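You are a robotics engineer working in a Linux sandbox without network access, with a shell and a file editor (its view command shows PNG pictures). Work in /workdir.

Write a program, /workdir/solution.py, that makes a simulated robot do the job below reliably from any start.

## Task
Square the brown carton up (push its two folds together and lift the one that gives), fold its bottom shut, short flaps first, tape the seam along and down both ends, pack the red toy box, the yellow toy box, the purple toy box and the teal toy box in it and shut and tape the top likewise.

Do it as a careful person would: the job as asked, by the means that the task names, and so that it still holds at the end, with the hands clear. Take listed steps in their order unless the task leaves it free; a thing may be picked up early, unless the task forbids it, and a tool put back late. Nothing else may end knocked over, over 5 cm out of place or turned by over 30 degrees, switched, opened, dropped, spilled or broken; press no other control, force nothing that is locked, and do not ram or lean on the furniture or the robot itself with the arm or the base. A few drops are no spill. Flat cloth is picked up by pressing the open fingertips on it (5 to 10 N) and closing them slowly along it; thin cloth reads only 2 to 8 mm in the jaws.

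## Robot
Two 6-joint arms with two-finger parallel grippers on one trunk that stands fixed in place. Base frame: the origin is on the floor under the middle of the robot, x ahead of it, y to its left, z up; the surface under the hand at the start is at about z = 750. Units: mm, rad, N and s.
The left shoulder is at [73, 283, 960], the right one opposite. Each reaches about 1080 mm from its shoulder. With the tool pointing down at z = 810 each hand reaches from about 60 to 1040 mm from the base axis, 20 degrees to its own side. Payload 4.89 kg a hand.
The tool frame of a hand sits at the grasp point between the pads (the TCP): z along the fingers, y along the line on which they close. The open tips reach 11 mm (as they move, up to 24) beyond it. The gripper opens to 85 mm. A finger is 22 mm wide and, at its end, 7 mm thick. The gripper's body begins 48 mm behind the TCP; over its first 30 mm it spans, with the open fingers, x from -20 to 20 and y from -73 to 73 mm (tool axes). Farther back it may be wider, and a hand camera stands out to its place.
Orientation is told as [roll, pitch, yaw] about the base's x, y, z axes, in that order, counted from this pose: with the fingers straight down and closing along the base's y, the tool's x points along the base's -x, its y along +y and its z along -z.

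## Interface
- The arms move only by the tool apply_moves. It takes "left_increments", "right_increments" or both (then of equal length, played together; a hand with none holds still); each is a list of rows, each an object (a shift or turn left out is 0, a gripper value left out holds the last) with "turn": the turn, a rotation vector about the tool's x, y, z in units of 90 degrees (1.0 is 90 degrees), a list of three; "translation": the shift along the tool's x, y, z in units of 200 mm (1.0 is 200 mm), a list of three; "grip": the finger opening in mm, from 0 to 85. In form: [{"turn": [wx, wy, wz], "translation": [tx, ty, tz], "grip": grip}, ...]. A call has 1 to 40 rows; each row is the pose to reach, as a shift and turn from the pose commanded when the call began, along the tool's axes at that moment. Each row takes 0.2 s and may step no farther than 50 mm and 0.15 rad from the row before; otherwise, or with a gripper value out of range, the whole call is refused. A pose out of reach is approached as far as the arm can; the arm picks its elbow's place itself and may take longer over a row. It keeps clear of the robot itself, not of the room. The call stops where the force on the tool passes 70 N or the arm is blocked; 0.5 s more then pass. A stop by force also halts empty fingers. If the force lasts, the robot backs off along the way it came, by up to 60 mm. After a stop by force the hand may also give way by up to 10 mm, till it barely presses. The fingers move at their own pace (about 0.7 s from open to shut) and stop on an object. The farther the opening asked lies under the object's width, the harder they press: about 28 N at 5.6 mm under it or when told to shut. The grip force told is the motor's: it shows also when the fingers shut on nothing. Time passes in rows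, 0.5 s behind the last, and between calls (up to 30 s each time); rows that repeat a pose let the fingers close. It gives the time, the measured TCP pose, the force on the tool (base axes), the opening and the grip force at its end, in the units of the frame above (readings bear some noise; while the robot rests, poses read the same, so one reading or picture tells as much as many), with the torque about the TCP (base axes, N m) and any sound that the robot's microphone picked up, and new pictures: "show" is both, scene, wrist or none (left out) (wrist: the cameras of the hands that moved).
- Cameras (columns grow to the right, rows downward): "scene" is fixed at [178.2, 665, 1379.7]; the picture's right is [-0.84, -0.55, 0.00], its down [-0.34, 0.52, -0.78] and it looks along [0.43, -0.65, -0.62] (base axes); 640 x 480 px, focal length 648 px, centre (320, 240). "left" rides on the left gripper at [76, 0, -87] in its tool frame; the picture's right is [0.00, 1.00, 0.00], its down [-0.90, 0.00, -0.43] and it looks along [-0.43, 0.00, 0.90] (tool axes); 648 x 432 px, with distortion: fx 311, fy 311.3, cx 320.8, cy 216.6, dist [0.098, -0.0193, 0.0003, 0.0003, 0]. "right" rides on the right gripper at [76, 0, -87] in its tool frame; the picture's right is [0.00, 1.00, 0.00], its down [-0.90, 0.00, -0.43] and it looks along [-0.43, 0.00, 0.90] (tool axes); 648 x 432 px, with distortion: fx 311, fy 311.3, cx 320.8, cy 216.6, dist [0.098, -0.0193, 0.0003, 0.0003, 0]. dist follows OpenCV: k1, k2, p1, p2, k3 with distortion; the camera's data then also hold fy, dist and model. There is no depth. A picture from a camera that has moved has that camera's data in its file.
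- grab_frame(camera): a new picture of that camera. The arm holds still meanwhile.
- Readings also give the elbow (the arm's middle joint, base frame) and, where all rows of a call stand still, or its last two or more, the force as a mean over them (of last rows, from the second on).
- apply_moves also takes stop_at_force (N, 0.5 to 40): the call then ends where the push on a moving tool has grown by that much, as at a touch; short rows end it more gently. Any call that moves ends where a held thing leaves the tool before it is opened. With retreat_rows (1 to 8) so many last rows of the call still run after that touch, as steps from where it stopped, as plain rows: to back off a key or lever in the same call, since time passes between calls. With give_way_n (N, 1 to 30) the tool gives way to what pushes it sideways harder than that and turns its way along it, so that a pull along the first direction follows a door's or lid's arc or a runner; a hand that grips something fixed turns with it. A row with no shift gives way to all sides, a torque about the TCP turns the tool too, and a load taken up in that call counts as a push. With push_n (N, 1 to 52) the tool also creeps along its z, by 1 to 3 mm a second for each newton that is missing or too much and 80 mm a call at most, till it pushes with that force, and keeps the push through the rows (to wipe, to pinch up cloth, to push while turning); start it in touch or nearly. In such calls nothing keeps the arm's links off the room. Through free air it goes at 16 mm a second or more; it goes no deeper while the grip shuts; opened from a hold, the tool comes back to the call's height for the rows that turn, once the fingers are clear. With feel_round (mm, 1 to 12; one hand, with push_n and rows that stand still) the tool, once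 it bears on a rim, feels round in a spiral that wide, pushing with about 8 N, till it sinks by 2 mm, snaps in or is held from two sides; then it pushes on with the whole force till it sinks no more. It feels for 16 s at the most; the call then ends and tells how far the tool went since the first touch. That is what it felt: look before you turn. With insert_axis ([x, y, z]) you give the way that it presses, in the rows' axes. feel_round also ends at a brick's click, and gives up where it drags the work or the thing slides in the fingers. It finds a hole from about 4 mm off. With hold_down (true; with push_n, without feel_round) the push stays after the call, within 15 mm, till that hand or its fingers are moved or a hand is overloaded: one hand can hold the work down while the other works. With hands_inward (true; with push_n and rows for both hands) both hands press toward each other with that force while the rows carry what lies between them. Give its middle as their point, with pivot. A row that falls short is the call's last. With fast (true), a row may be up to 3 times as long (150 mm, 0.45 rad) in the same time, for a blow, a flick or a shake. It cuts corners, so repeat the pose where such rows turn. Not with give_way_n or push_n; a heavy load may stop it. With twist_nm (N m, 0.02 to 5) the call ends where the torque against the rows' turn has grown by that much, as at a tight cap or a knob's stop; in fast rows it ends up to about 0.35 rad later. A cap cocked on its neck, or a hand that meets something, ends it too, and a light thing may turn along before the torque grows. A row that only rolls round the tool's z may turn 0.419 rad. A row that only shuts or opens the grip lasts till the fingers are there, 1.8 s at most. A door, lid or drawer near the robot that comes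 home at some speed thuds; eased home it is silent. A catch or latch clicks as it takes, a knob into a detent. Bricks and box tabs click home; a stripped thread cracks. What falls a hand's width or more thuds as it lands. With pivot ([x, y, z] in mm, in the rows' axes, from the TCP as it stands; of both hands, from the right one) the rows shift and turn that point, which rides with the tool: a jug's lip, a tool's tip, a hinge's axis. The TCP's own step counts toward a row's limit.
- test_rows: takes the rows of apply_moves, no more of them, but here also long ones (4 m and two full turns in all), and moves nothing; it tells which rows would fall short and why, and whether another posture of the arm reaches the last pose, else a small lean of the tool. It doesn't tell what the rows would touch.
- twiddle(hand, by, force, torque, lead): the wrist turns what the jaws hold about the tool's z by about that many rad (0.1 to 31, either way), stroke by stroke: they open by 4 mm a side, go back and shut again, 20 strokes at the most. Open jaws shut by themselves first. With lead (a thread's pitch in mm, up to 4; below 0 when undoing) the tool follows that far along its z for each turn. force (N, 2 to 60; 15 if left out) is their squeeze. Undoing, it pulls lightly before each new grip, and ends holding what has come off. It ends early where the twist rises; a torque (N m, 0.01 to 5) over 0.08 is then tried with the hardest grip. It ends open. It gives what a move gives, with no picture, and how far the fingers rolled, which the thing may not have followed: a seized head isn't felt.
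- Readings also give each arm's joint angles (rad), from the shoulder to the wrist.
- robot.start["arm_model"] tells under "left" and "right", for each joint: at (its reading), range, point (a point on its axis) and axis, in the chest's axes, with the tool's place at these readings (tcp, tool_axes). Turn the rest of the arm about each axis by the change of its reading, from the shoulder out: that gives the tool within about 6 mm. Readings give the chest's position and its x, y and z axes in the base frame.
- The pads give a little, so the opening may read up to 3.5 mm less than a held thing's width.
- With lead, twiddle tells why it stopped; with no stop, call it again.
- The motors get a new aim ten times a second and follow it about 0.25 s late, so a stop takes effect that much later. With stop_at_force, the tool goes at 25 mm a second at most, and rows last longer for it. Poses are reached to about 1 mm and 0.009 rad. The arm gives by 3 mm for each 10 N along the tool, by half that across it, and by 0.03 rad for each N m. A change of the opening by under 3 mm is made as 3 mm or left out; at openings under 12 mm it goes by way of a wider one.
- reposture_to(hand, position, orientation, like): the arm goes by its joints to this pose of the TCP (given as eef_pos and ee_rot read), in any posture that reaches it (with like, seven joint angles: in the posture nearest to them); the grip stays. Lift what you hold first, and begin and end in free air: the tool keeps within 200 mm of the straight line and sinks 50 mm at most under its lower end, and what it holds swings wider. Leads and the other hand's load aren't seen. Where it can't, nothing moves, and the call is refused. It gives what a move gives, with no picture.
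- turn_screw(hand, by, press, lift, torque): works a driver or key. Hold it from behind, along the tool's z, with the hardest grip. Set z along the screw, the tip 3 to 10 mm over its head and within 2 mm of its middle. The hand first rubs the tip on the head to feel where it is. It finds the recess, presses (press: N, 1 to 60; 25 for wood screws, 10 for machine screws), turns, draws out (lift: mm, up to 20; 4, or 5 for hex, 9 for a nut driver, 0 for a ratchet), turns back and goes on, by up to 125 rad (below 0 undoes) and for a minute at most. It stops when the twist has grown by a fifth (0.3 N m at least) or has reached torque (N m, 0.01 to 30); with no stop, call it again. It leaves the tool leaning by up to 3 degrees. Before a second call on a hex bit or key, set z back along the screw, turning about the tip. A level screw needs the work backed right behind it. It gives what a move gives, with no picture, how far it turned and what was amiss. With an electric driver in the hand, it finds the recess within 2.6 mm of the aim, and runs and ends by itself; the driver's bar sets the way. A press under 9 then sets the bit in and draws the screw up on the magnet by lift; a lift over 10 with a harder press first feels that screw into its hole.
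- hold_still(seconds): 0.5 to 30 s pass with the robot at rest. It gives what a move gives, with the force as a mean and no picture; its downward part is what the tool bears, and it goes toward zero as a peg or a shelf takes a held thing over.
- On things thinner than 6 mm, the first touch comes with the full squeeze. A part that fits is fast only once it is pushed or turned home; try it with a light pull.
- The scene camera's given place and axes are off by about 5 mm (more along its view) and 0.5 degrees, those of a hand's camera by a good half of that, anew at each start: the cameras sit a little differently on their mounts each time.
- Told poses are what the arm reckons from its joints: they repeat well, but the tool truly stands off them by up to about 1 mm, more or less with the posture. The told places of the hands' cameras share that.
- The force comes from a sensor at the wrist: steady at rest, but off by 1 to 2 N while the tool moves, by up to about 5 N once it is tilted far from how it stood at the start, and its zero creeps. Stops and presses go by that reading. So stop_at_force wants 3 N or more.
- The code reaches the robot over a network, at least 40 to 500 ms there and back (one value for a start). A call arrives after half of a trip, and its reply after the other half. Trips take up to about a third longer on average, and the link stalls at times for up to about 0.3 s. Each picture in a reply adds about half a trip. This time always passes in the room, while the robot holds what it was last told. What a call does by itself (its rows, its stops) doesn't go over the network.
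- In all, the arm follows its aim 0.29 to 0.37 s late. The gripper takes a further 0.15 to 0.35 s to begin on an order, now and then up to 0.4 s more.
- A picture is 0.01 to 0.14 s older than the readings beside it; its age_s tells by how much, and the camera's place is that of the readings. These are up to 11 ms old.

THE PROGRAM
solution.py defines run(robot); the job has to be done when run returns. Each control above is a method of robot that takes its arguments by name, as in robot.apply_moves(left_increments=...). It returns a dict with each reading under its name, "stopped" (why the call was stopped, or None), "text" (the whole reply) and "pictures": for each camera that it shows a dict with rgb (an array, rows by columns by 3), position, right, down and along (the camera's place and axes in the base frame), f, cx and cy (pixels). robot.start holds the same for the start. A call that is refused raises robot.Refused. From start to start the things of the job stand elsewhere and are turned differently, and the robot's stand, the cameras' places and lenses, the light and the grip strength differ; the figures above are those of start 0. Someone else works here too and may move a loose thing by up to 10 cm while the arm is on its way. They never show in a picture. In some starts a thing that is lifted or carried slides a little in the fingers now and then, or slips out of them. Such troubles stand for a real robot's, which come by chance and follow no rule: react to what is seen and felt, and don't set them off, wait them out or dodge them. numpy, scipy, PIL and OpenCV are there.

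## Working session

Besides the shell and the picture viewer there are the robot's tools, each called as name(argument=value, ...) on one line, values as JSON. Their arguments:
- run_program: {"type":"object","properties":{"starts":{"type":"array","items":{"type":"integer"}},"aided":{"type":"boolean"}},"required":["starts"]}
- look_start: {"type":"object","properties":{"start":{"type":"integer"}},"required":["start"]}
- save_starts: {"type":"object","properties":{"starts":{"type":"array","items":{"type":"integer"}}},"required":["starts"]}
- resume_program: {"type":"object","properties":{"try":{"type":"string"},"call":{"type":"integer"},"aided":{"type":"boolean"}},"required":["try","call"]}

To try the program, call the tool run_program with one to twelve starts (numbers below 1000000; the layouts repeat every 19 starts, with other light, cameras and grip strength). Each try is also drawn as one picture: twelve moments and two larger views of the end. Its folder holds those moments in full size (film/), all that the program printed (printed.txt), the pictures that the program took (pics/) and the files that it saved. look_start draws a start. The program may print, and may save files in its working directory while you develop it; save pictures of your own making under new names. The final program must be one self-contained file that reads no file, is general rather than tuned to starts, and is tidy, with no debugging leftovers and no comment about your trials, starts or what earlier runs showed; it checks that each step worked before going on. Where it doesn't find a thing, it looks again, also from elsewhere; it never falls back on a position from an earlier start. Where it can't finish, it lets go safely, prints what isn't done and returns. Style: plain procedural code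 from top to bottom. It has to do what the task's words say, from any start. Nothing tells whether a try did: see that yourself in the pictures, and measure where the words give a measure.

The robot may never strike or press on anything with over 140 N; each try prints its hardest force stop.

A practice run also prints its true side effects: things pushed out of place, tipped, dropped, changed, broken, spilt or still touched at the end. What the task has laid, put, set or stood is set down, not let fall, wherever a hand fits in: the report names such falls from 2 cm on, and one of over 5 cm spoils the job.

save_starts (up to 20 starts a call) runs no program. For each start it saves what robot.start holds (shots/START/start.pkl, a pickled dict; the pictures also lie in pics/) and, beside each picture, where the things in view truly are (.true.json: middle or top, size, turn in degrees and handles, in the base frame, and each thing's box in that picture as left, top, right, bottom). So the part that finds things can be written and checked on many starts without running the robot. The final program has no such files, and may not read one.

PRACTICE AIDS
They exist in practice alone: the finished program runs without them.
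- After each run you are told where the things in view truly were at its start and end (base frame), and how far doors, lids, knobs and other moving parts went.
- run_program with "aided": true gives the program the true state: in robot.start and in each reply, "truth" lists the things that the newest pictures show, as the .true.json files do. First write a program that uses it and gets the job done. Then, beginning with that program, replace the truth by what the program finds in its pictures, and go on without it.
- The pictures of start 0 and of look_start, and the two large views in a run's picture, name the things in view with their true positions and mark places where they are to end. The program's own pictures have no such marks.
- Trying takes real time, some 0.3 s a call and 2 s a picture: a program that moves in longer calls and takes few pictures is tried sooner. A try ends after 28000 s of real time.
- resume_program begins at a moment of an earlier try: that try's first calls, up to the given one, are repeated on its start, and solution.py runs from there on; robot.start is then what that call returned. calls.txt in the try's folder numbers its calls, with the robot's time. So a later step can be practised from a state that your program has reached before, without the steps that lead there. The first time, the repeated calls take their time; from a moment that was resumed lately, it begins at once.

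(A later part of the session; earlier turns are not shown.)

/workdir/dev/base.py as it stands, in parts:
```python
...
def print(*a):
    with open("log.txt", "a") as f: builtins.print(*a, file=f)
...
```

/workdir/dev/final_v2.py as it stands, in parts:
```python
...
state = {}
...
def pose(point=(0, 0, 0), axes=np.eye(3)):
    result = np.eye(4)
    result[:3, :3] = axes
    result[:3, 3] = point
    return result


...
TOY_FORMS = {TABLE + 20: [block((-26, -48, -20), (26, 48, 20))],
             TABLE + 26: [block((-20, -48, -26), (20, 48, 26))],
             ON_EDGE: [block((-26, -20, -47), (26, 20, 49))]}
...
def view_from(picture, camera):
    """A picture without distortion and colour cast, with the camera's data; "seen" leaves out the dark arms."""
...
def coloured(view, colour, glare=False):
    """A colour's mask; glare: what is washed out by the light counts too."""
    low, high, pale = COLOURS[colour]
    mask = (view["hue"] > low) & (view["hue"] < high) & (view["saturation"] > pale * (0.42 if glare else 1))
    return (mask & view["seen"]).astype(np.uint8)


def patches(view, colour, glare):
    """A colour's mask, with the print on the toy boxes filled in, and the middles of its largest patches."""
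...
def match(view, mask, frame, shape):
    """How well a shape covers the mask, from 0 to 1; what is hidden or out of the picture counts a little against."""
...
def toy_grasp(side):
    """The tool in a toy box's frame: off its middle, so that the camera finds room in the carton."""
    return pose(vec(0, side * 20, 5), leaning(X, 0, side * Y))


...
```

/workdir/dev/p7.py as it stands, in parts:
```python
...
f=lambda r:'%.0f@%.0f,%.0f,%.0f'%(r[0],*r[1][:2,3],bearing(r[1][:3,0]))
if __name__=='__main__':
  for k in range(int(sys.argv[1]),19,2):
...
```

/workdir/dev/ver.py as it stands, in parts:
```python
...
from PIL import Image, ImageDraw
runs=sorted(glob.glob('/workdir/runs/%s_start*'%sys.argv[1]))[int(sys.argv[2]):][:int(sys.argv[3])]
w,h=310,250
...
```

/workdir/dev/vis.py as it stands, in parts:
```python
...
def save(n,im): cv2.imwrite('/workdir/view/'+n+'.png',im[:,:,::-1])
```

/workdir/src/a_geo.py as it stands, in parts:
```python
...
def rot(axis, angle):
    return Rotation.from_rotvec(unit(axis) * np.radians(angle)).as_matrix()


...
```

View /workdir/view/c.png

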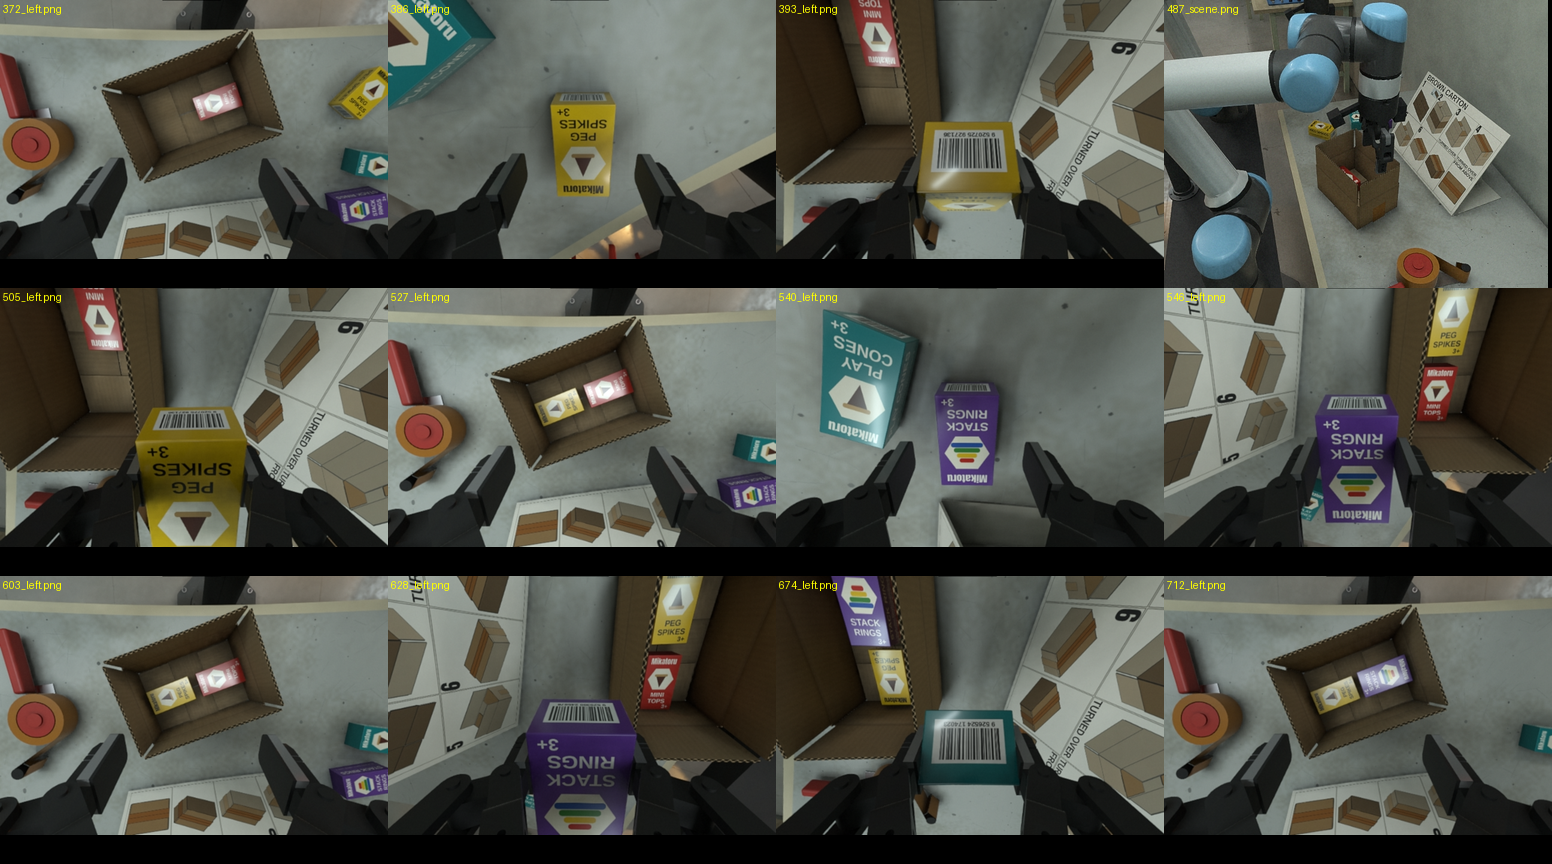

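```bash
cd /workdir; grep -n "^def grab" -A22 src/*.py | cut -d- -f3-; grep -n "^def make_view\|^def view_of\|^def match\|^def patches\|^def coloured\|^def outline\|^def fit" -A24 src/b_see.py | cut -d- -f2- ; grep -n "TOY_FORMS =" -A4 src/*.py; grep -n "^def toy_grasp" -A5 src/*.py; cat runs/084_start216/pics/393_left.json | head -60
```

```text
src/b_see.py:96:def grab(camera):
    return view_from(state["robot"].grab_frame(camera=camera)["pictures"][camera], camera)


def pixels(view, points):
    rays = (points - view["camera"][:3, 3]) @ view["camera"][:3, :3] @ view["lens"].T
    return rays[..., :2] / np.maximum(rays[..., 2:], 10)


def point_at(view, pixel, height):
    ray = view["camera"][:3, :3] @ np.linalg.solve(view["lens"], [*pixel, 1])
    return view["camera"][:3, 3] + ray * (height - view["camera"][2, 3]) / min(ray[2], -0.05)


def coloured(view, colour, glare=False):
    """A colour's mask; glare: what is washed out by the light counts too."""
    low, high, pale = COLOURS[colour]
    mask = (view["hue"] > low) & (view["hue"] < high) & (view["saturation"] > pale * (0.42 if glare else 1))
    return (mask & view["seen"]).astype(np.uint8)


def patches(view, colour, glare):
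    """A colour's mask, with the print on the toy boxes filled in, and the middles of its largest patches."""
110:def coloured(view, colour, glare=False):
    """A colour's mask; glare: what is washed out by the light counts too."""
    low, high, pale = COLOURS[colour]
    mask = (view["hue"] > low) & (view["hue"] < high) & (view["saturation"] > pale * (0.42 if glare else 1))
    return (mask & view["seen"]).astype(np.uint8)


117:def patches(view, colour, glare):
    """A colour's mask, with the print on the toy boxes filled in, and the middles of its largest patches."""
    mask = coloured(view, colour, glare)
    mask &= cv2.dilate(cv2.erode(mask, np.ones((2, 2), np.uint8)), np.ones((3, 3), np.uint8))
    count, labels, stats, middles = cv2.connectedComponentsWithStats(cv2.dilate(mask, np.ones((5, 5), np.uint8)))
    largest = [i for i in 1 + np.argsort(-stats[1:, cv2.CC_STAT_AREA])[:4] if stats[i, cv2.CC_STAT_AREA] > 150]
    if colour in TOYS:
        for i in largest:
            cv2.fillConvexPoly(mask, cv2.convexHull(cv2.findNonZero(mask * (labels == i))), 1)
    return mask, [middles[i] for i in largest]


129:def outline(view, frame, shape, corner, size):
    canvas = np.zeros(size[::-1], np.uint8)
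    for part in shape:
        points = np.clip(pixels(view, carried(frame, part)) - corner, -2000, 2000)
        cv2.fillConvexPoly(canvas, cv2.convexHull(np.round(points * 16).astype(np.int32)), 255, cv2.LINE_AA, 4)
    return canvas


137:def match(view, mask, frame, shape):
    """How well a shape covers the mask, from 0 to 1; what is hidden or out of the picture counts a little against."""
    edge = 200
    size = (mask.shape[1] + 2 * edge, mask.shape[0] + 2 * edge)
    drawn = outline(view, frame, shape, (-edge, -edge), size) > 127
    inside = drawn[edge:-edge, edge:-edge]
    ring = cv2.dilate(inside.astype(np.uint8), np.ones((13, 13), np.uint8)) > 0
    shown = (inside & view["seen"]).sum()
    return (inside & (mask > 0)).sum() / (shown + (ring & ~inside & (mask > 0)).sum() + 0.6 * (drawn.sum() - shown) + 1)


def support(sights, frame, shape):
    """The pixels of the masks that a shape covers, less the others that it covers."""
    return sum(np.sum((outline(view, frame, shape, (0, 0), mask.shape[::-1]) > 127) * (2.0 * mask - view["seen"]))
               for view, mask in sights)


154:def fit(sights, model, start, steps):
    """Adjusts a model's numbers till its outline lies on the masks; sights: (view, mask) pairs.

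    model(numbers) gives a frame and a shape. Tells the match and the numbers.
    """
    frame, shape = model(start)
    windows = []
    for view, mask in sights:
        spots = pixels(view, carried(frame, np.vstack(shape)))
        limit = np.array(mask.shape[::-1])
        low = np.clip(spots.min(0) - 60, 0, limit - 2).astype(int)
        high = np.clip(spots.max(0) + 60, low + 2, limit).astype(int)
        weights = cv2.GaussianBlur((2.0 * mask - 1) * (view["seen"] | (mask > 0)), (0, 0), 1.2).astype(np.float32)
        windows.append((view, low, tuple(high - low), weights[low[1]:high[1], low[0]:high[0]].copy()))

    def cost(numbers):
        drawing = model(numbers)
        return -sum(float(np.vdot(outline(view, *drawing, low, size), weights)) for view, low, size, weights in windows)

    for scale in (1, 0.3):
        simplex = start + np.vstack([np.zeros(len(steps)), scale * np.diag(steps)])
        options = {"initial_simplex": simplex, "xatol": 0.05, "fatol": 1e9, "maxfev": 250}
        start = minimize(cost, start, method="Nelder-Mead", options=options).x
    return np.mean([match(view, mask, *model(start)) for view, mask in sights]), start

src/b_see.py:52:TOY_FORMS = {TABLE + 20: [block((-26, -48, -20), (26, 48, 20))],
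src/b_see.py-53-             TABLE + 26: [block((-20, -48, -26), (20, 48, 26))],
src/b_see.py-54-             ON_EDGE: [block((-26, -20, -47), (26, 20, 49))]}
src/b_see.py-55-GUN_FORMS = {TABLE + 29: GUN_SHAPE,
src/b_see.py-56-             FACE_DOWN: turned([disc(vec(31, 10, -24), 37)[1:12], GUN_SHAPE[1]], rot(Y, -4) @ rot(X, 180)),
src/d_act.py:367:def toy_grasp(side):
src/d_act.py-368-    """The tool in a toy box's frame: off its middle, so that the camera finds room in the carton."""
src/d_act.py-369-    return pose(vec(0, side * 20, 5), leaning(X, 0, side * Y))
src/d_act.py-370-
src/d_act.py-371-
src/d_act.py-372-def in_carton(along, height, end):
{"position": [541.2, -24.4, 1107.5], "right": [0.9341, 0.357, -0.0015], "down": [0.3228, -0.8429, 0.4305], "along": [0.1525, -0.4027, -0.9025], "f": 311.0, "cx": 320.8, "cy": 216.6, "fy": 311.3, "dist": [0.098, -0.0193, 0.0003, 0.0003, 0], "model": "radial", "age_s": 0.051}
```

```bash
cd /workdir; sed -n 56,96p src/b_see.py; grep -n "^def take_hold" -A14 src/*.py | cut -d- -f3-; cat dev/mont.py
```

```text
             FACE_DOWN: turned([disc(vec(31, 10, -24), 37)[1:12], GUN_SHAPE[1]], rot(Y, -4) @ rot(X, 180)),
             ON_EDGE: turned([block((-153, -27, -17), (-28, -7, 16))], rot(Y, -7) @ rot(X, 90))}

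# hue from, hue to, least saturation
COLOURS = {"red": (-18, 13, 0.25), "yellow": (39, 60, 0.36), "purple": (245, 290, 0.2), "teal": (165, 198, 0.24),
           "card": (20, 39, 0.28), "tape": (18, 38, 0.6), "print": (20, 42, 0.16)}


# ---------------------------------------------------------------- seeing

def colour_cast(image):
    """The camera's colour of the grey that fills most of a wide view."""
    level = image.sum(2) + 1
    shares = image / level[..., None]
    lit = (level > np.percentile(level, 35)) & (level < 740)
    grey = np.median(shares[lit], 0)
    for _ in range(3):
        grey = np.median(shares[lit & (np.abs(shares - grey).max(2) < 0.02)], 0)
    return 3 * grey


def view_from(picture, camera):
    """A picture without distortion and colour cast, with the camera's data; "seen" leaves out the dark arms."""
    lens = np.array([[picture["f"], 0, picture["cx"]], [0, picture.get("fy", picture["f"]), picture["cy"]], [0, 0, 1]])
    image = np.asarray(picture["rgb"], np.float32)
    if picture.get("dist") is not None:
        image = cv2.undistort(image, lens, np.asarray(picture["dist"], float))
    image = cv2.GaussianBlur(image, (0, 0), 0.8)
    if camera not in state["casts"]:
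        state["casts"][camera] = colour_cast(image)
    image = (image / state["casts"][camera]).astype(np.float32)
    hue, saturation, value = cv2.split(cv2.cvtColor(image, cv2.COLOR_RGB2HSV))
    value /= np.percentile(value, 70)
    axes = np.column_stack([picture["right"], picture["down"], picture["along"]])
    place = pose(picture["position"], axes) @ pose(state["mounts"].get(camera, np.zeros(3)))
    hidden = (value < 0.12) | ((value < 0.5) & (saturation < 0.25))
    return {"camera": place, "lens": lens, "hue": (hue + 60) % 360 - 60, "saturation": saturation, "value": value,
            "seen": ~hidden, "trust": 1 if camera in HANDS else 0.9}


def grab(camera):
src/a_geo.py:201:def take_hold(name, width, grasp):
    """Notes what the fingers have shut on; grasp: the tool in the thing's frame."""
    hand = hand_for(name)
    if abs(opening(hand) - width) > 5:
        move_hand(hand, None, grip=width + 25, rest=3, tag="missed")
        raise Trouble("the fingers missed the %s" % NAMES[name])
    state["held"] = {"hand": hand, "name": name, "width": width, "grasp": grasp, "from": state["places"].pop(name)}


def check_hold():
    held = state["held"]
    if held and opening(held["hand"]) < held["width"] - 5:
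        state["held"], state["fallen"][held["name"]] = None, state[held["hand"]]
        raise Trouble("the %s slipped out of the fingers" % NAMES[held["name"]])

import sys,glob
from PIL import Image, ImageDraw
# mont.py out cols scale files...
out,cols,sc=sys.argv[1],int(sys.argv[2]),float(sys.argv[3])
fs=sys.argv[4:]
ims=[Image.open(f).convert('RGB') for f in fs]
w=int(max(i.width for i in ims)*sc);h=int(max(i.height for i in ims)*sc)
W=Image.new('RGB',(w*cols,h*((len(ims)+cols-1)//cols)))
for k,(i,f) in enumerate(zip(ims,fs)):
    i=i.resize((int(i.width*sc),int(i.height*sc)),Image.LANCZOS)
    ImageDraw.Draw(i).text((3,3),f.split('/')[-1],fill=(255,255,0))
    W.paste(i,((k%cols)*w,(k//cols)*h))
W.save('/workdir/view/'+out+'.png')
```

```bash
cd /workdir; cat > dev/inhand.py <<'EOF'
import sys,glob,os,json,numpy as np,pickle
from PIL import Image
sys.path.insert(0,'/workdir')
import importlib.util
spec=importlib.util.spec_from_file_location('S','/workdir/dev/final_v2.py'); S=importlib.util.module_from_spec(spec); spec.loader.exec_module(S)
from multiprocessing import Pool
MOUNT=S.pose(np.array([76,0,-87.]),np.column_stack([[0,1,0],[-0.9026,0,-0.4305],[-0.4305,0,0.9026]]))
def load(f):
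    p=json.load(open(f.replace('.png','.json'))); p['rgb']=np.asarray(Image.open(f).convert('RGB')); return p
def one(d):
    S.state.clear(); S.state.update(casts={},mounts={})
    fs=sorted(glob.glob(d+'/pics/*_left.png'),key=lambda f:int(os.path.basename(f).split('_')[0]))
    fs=[f for f in fs if os.path.basename(f).split('_')[0].isdigit()]
    if not fs: return []
    S.view_from(load(fs[1]),'left')
    out=[]
    for f in fs:
        n=int(os.path.basename(f).split('_')[0])
        if n<280 or os.path.exists(f.replace('%03d_left'%n,'%03d_right'%(n+1))): continue
        v=S.view_from(load(f),'left')
        for c in S.TOYS:
            if S.coloured(v,c,True)[250:400,260:380].mean()<0.25: continue
            tool=v['camera']@np.linalg.inv(MOUNT)
            frame=tool@np.linalg.inv(S.toy_grasp(1)); shape=S.TOY_FORMS[S.TABLE+20]
            q=max(S.match(v,S.patches(v,c,g)[0],frame,shape) for g in (False,True))
            out.append((q,c,f,tool[2,3]))
    return out
if __name__=='__main__':
    ds=[d for p in sys.argv[1:] for d in sorted(glob.glob('/workdir/runs/%s_start*'%p))]
    with Pool(os.cpu_count()) as P: R=sum(P.map(one,ds),[])
    R=[r for r in R if r[3]>950]
    R.sort(); pickle.dump(R,open('/workdir/dev/inhand.pkl','wb'))
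    print(len(R))
    for r in R[:40]: print('%.2f %s %s %.0f'%(r[0],r[1],r[2][14:],r[3]))
    print(np.percentile([r[0] for r in R],[10,25,50,75,90]))
EOF
ls runs | cut -d_ -f1 | uniq -c | tail -15; nproc; time python3 dev/inhand.py 084 082
```

```text
      1 070
      1 071
      6 072
      7 073
      6 074
     12 075
      1 076
      1 077
     12 078
     12 079
      1 080
     12 081
     12 082
      2 083
     12 084
2
99
0.62 yellow 084_start216/pics/393_left.png 1021
0.63 purple 084_start216/pics/546_left.png 1021
0.72 purple 082_start208/pics/453_left.png 1020
0.81 red 084_start221/pics/337_left.png 1021
0.81 purple 084_start221/pics/419_left.png 1021
0.82 teal 084_start215/pics/466_left.png 1021
0.82 purple 084_start215/pics/424_left.png 1021
0.83 teal 082_start201/pics/509_left.png 1019
0.83 yellow 082_start201/pics/421_left.png 1021
0.84 purple 082_start204/pics/448_left.png 1021
0.84 purple 082_start205/pics/442_left.png 1020
0.84 red 082_start205/pics/354_left.png 1020
0.84 teal 084_start221/pics/462_left.png 1021
0.84 purple 084_start214/pics/450_left.png 1021
0.84 yellow 082_start206/pics/439_left.png 1020
0.85 teal 084_start220/pics/548_left.png 1021
0.85 yellow 084_start225/pics/454_left.png 1020
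0.85 red 084_start215/pics/338_left.png 1021
0.85 red 082_start202/pics/329_left.png 1020
0.85 red 082_start201/pics/378_left.png 1021
0.85 teal 082_start205/pics/488_left.png 1021
0.85 yellow 082_start208/pics/411_left.png 1020
0.85 teal 084_start214/pics/491_left.png 1021
0.85 purple 082_start209/pics/467_left.png 1020
0.85 purple 082_start201/pics/463_left.png 1019
0.85 yellow 084_start220/pics/467_left.png 1021
0.85 purple 082_start200/pics/430_left.png 1021
0.85 red 084_start214/pics/365_left.png 1021
0.85 yellow 084_start215/pics/382_left.png 1021
0.85 purple 082_start211/pics/441_left.png 1021
0.85 teal 084_start213/pics/492_left.png 1021
0.85 red 084_start225/pics/412_left.png 1020
0.85 yellow 084_start227/pics/429_left.png 1020
0.85 yellow 084_start221/pics/377_left.png 1020
0.86 red 082_start207/pics/346_left.png 1021
0.86 teal 082_start210/pics/486_left.png 1020
0.86 purple 082_start208/pics/538_left.png 1020
0.86 red 084_start213/pics/361_left.png 1021
0.86 yellow 082_start205/pics/399_left.png 1021
0.86 teal 082_start204/pics/491_left.png 1019
[0.83801569 0.85065525 0.8609268  0.87358442 0.885834  ]
real	0m13.732s
user	0m16.200s
sys	0m1.371s
```

```bash
cd /workdir; python3 - <<'EOF'
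s=open('dev/inhand.py').read()
s=s.replace("""            out.append((q,c,f,tool[2,3]))""","""            ms=[S.patches(v,c,g)[0] for g in (False,True)]
            sw=[max(S.match(v,m,tool@S.pose(axes=S.rot(S.Y,a))@np.linalg.inv(S.toy_grasp(1)),shape) for m in ms) for a in (-45,-30,-20,-12,12,20,30,45)]
            out.append((q,c,f,tool[2,3],sw))""")
s=s.replace("""print('%.2f %s %s %.0f'%(r[0],r[1],r[2][14:],r[3]))""","""print('%.2f %s %s %.0f'%(r[0],r[1],r[2][14:],r[3]),np.round(r[4],2))""")
s=s.replace("R[:40]","R[:26]")
s+="""    print(np.round(np.percentile([np.array(r[4])-r[0] for r in R if r[0]>0.76],[0,50,95,100],axis=0),2))
"""
open('dev/inhand.py','w').write(s)
EOF
time python3 dev/inhand.py 084 083 082 081 080 079 078 077 076 075 074 073
```

```text
161
0.32 purple 080_start79/pics/449_left.png 1020 [0.19 0.2  0.23 0.27 0.36 0.39 0.42 0.42]
0.32 purple 080_start79/pics/447_left.png 1026 [0.19 0.2  0.23 0.27 0.36 0.39 0.42 0.42]
0.40 teal 075_start39/pics/581_left.png 1157 [0.26 0.31 0.34 0.36 0.44 0.48 0.53 0.58]
0.44 teal 078_start52/pics/587_left.png 1157 [0.28 0.33 0.37 0.39 0.48 0.52 0.56 0.61]
0.62 yellow 084_start216/pics/393_left.png 1021 [0.39 0.45 0.5  0.54 0.69 0.74 0.82 0.85]
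0.63 purple 084_start216/pics/546_left.png 1021 [0.4  0.46 0.51 0.56 0.69 0.74 0.77 0.73]
0.72 purple 082_start208/pics/453_left.png 1020 [0.46 0.53 0.59 0.65 0.8  0.86 0.85 0.81]
0.81 red 084_start221/pics/337_left.png 1021 [0.55 0.63 0.69 0.76 0.86 0.83 0.82 0.86]
0.81 purple 084_start221/pics/419_left.png 1021 [0.53 0.61 0.68 0.74 0.86 0.84 0.82 0.83]
0.82 teal 084_start215/pics/466_left.png 1021 [0.55 0.63 0.7  0.76 0.86 0.84 0.82 0.84]
0.82 purple 084_start215/pics/424_left.png 1021 [0.55 0.63 0.7  0.75 0.87 0.85 0.84 0.84]
0.83 purple 081_start149/pics/465_left.png 1020 [0.53 0.61 0.68 0.74 0.91 0.91 0.88 0.84]
0.83 teal 083_start201/pics/591_left.png 1020 [0.57 0.65 0.72 0.78 0.87 0.84 0.83 0.86]
0.83 teal 082_start201/pics/509_left.png 1019 [0.57 0.65 0.72 0.78 0.87 0.84 0.82 0.86]
0.83 yellow 082_start201/pics/421_left.png 1021 [0.6  0.67 0.74 0.79 0.87 0.84 0.83 0.87]
0.83 yellow 081_start149/pics/423_left.png 1020 [0.55 0.63 0.69 0.75 0.91 0.93 0.9  0.88]
0.84 yellow 083_start201/pics/463_left.png 1020 [0.6  0.67 0.74 0.79 0.87 0.84 0.83 0.87]
0.84 red 081_start149/pics/381_left.png 1020 [0.54 0.62 0.69 0.74 0.9  0.92 0.9  0.87]
0.84 purple 082_start204/pics/448_left.png 1021 [0.56 0.64 0.71 0.75 0.89 0.86 0.86 0.83]
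0.84 purple 082_start205/pics/442_left.png 1020 [0.53 0.61 0.68 0.75 0.91 0.93 0.9  0.87]
0.84 red 082_start205/pics/354_left.png 1020 [0.54 0.62 0.69 0.75 0.9  0.93 0.9  0.9 ]
0.84 teal 084_start221/pics/462_left.png 1021 [0.54 0.62 0.69 0.74 0.89 0.87 0.86 0.83]
0.84 teal 081_start149/pics/519_left.png 1020 [0.53 0.61 0.68 0.74 0.9  0.89 0.87 0.83]
0.84 purple 084_start214/pics/450_left.png 1021 [0.57 0.65 0.72 0.77 0.92 0.9  0.88 0.86]
0.84 yellow 082_start206/pics/439_left.png 1020 [0.6  0.67 0.73 0.79 0.88 0.84 0.84 0.88]
0.84 yellow 081_start86/pics/385_left.png 1020 [0.6  0.67 0.73 0.79 0.88 0.85 0.85 0.89]
[0.83504821 0.85059486 0.86102813 0.87498274 0.88684059]
[[-0.34 -0.26 -0.18 -0.12  0.02 -0.02 -0.03 -0.05]
 [-0.29 -0.2  -0.14 -0.08  0.05  0.02  0.01  0.01]
 [-0.26 -0.18 -0.11 -0.05  0.08  0.06  0.05  0.05]
 [-0.23 -0.16 -0.09 -0.04  0.08  0.1   0.07  0.07]]
real	0m45.751s
user	1m0.994s
sys	0m3.863s
```

```bash
cd /workdir; cat > dev/ver2.py <<'EOF'
import sys,glob,os,json,numpy as np
from PIL import Image, ImageDraw
sys.argv=[sys.argv[0]]
exec(open('/workdir/dev/inhand.py').read().split('def one')[0])
runs=sorted(glob.glob('/workdir/runs/084_start*'))
w,h=380,270
W=Image.new('RGB',(4*w,h*6))
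for r,d in enumerate(runs):
    S.state.clear(); S.state.update(casts={},mounts={})
    fs=sorted(glob.glob(d+'/pics/*_left.png'),key=lambda f:int(os.path.basename(f).split('_')[0]))
    S.view_from(load(fs[1]),'left')
    best=(0,None)
    for f in fs:
        n=int(os.path.basename(f).split('_')[0])
        if n<330 or os.path.exists(f.replace('%03d_left'%n,'%03d_right'%(n+1))): continue
        v=S.view_from(load(f),'left')
        if v['camera'][2,3]<1050: continue
        a={c:S.coloured(v,c,True)[120:300,220:420].sum() for c in S.TOYS}
        s=min(a['red'],a['yellow'])-a['purple']-a['teal']
        if s>best[0]: best=(s,f)
    film=sorted(glob.glob(d+'/film/*'))[-1]
    for k,f in enumerate((best[1],film)):
        im=Image.open(f).convert('RGB').resize((w,h),Image.LANCZOS)
        ImageDraw.Draw(im).text((3,3),d.split('start')[1]+' '+os.path.basename(f),fill=(255,255,0))
        W.paste(im,((2*(r%2)+k)*w,(r//2)*h))
W.save('/workdir/view/d.png')
EOF
ls runs/084_start216/film; rm -f view/d.png; python3 dev/ver2.py; cmp solution.py runs/084_start216/solution.py && echo same; grep -L "Not done" runs/084_start*/printed.txt | wc -l; grep Trouble runs/084_start*/printed.txt | sed 's/runs.084_//; s/.printed.txt//'
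```

```text
00_0s.png
01_53s.png
02_139s.png
03_222s.png
04_420s.png
05_631s.png
06_777s.png
07_960s.png
08_1232s.png
09_1450s.png
10_1770s.png
11_1910s.png
same
12
start216:Trouble: the toy box does not go down to its place
start216:Trouble: the toy box does not go down to its place
start216:Trouble: the teal toy box has slid in the fingers
start219:Trouble: the purple toy box slipped out of the fingers
start219:Trouble: the tape gun slipped out of the fingers
start220:Trouble: the tape gun slipped out of the fingers
start220:Trouble: the red toy box has been moved
start221:Trouble: the tape gun slipped out of the fingers
start225:Trouble: the red toy box has been moved
start227:Trouble: the yellow toy box has been moved/workdir/dev/ver2.py:19: RuntimeWarning: overflow encountered in scalar subtract
  s=min(a['red'],a['yellow'])-a['purple']-a['teal']
```

```bash
cd /workdir; sed -i 's/a={c:S.coloured(v,c,True)\[120:300,220:420\].sum() for/a={c:int(S.coloured(v,c,True)[120:300,220:420].sum()) for/' dev/ver2.py; rm -f view/d.png; python3 dev/ver2.py; ls -la view/d.png
```

```text
-rw-r--r-- 1 agent agent 3021190 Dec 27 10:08 view/d.png
```

View /workdir/view/d.png

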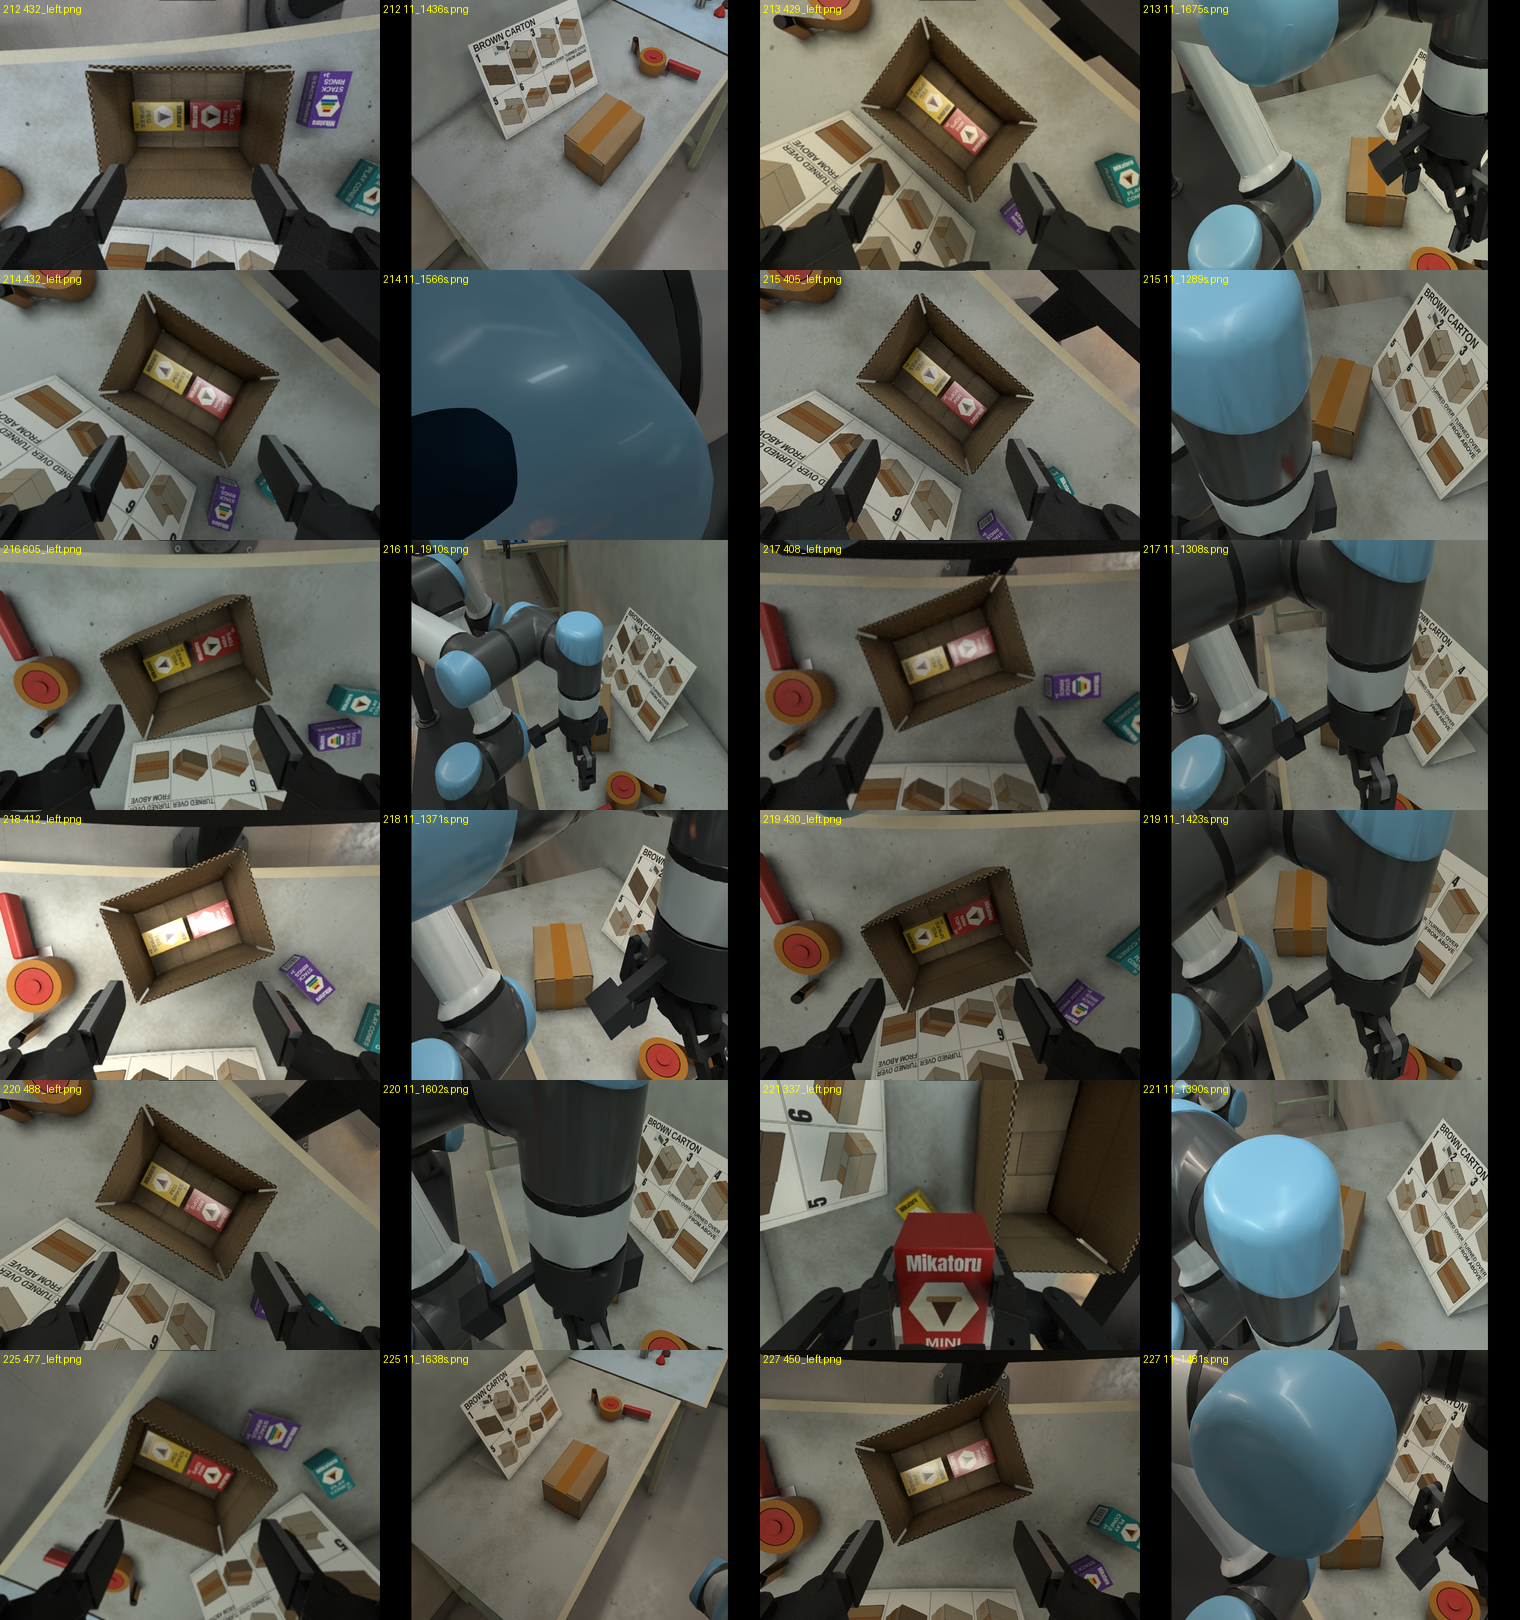

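```bash
cd /workdir; d=runs/084_start221/pics; fs=$(ls $d/*_left.png | awk -F/ '{n=$NF+0; if (n>395 && n<=419) print}'); echo $fs; rm -f view/e.png; python3 dev/mont.py e 3 0.5 $fs; python3 -c "import ast;ast.parse(open('solution.py').read())"; grep -nE "#D|truth|open\(|log\(|peek|audit" solution.py | head; md5sum solution.py
```

```text
runs/084_start221/pics/396_left.png runs/084_start221/pics/399_left.png runs/084_start221/pics/402_left.png runs/084_start221/pics/405_left.png runs/084_start221/pics/408_left.png runs/084_start221/pics/413_left.png runs/084_start221/pics/419_left.png
725:def pop_open(fold):
1549:        pop_open(fold)
b3af9daf629b59795812f44030aa1bd5  solution.py
```

View /workdir/view/e.png

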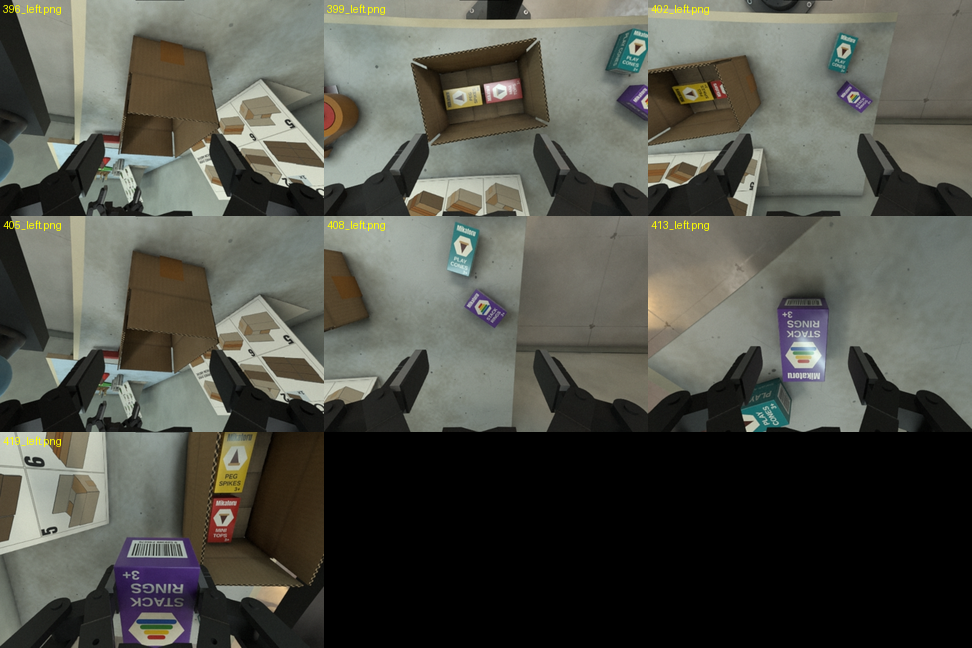

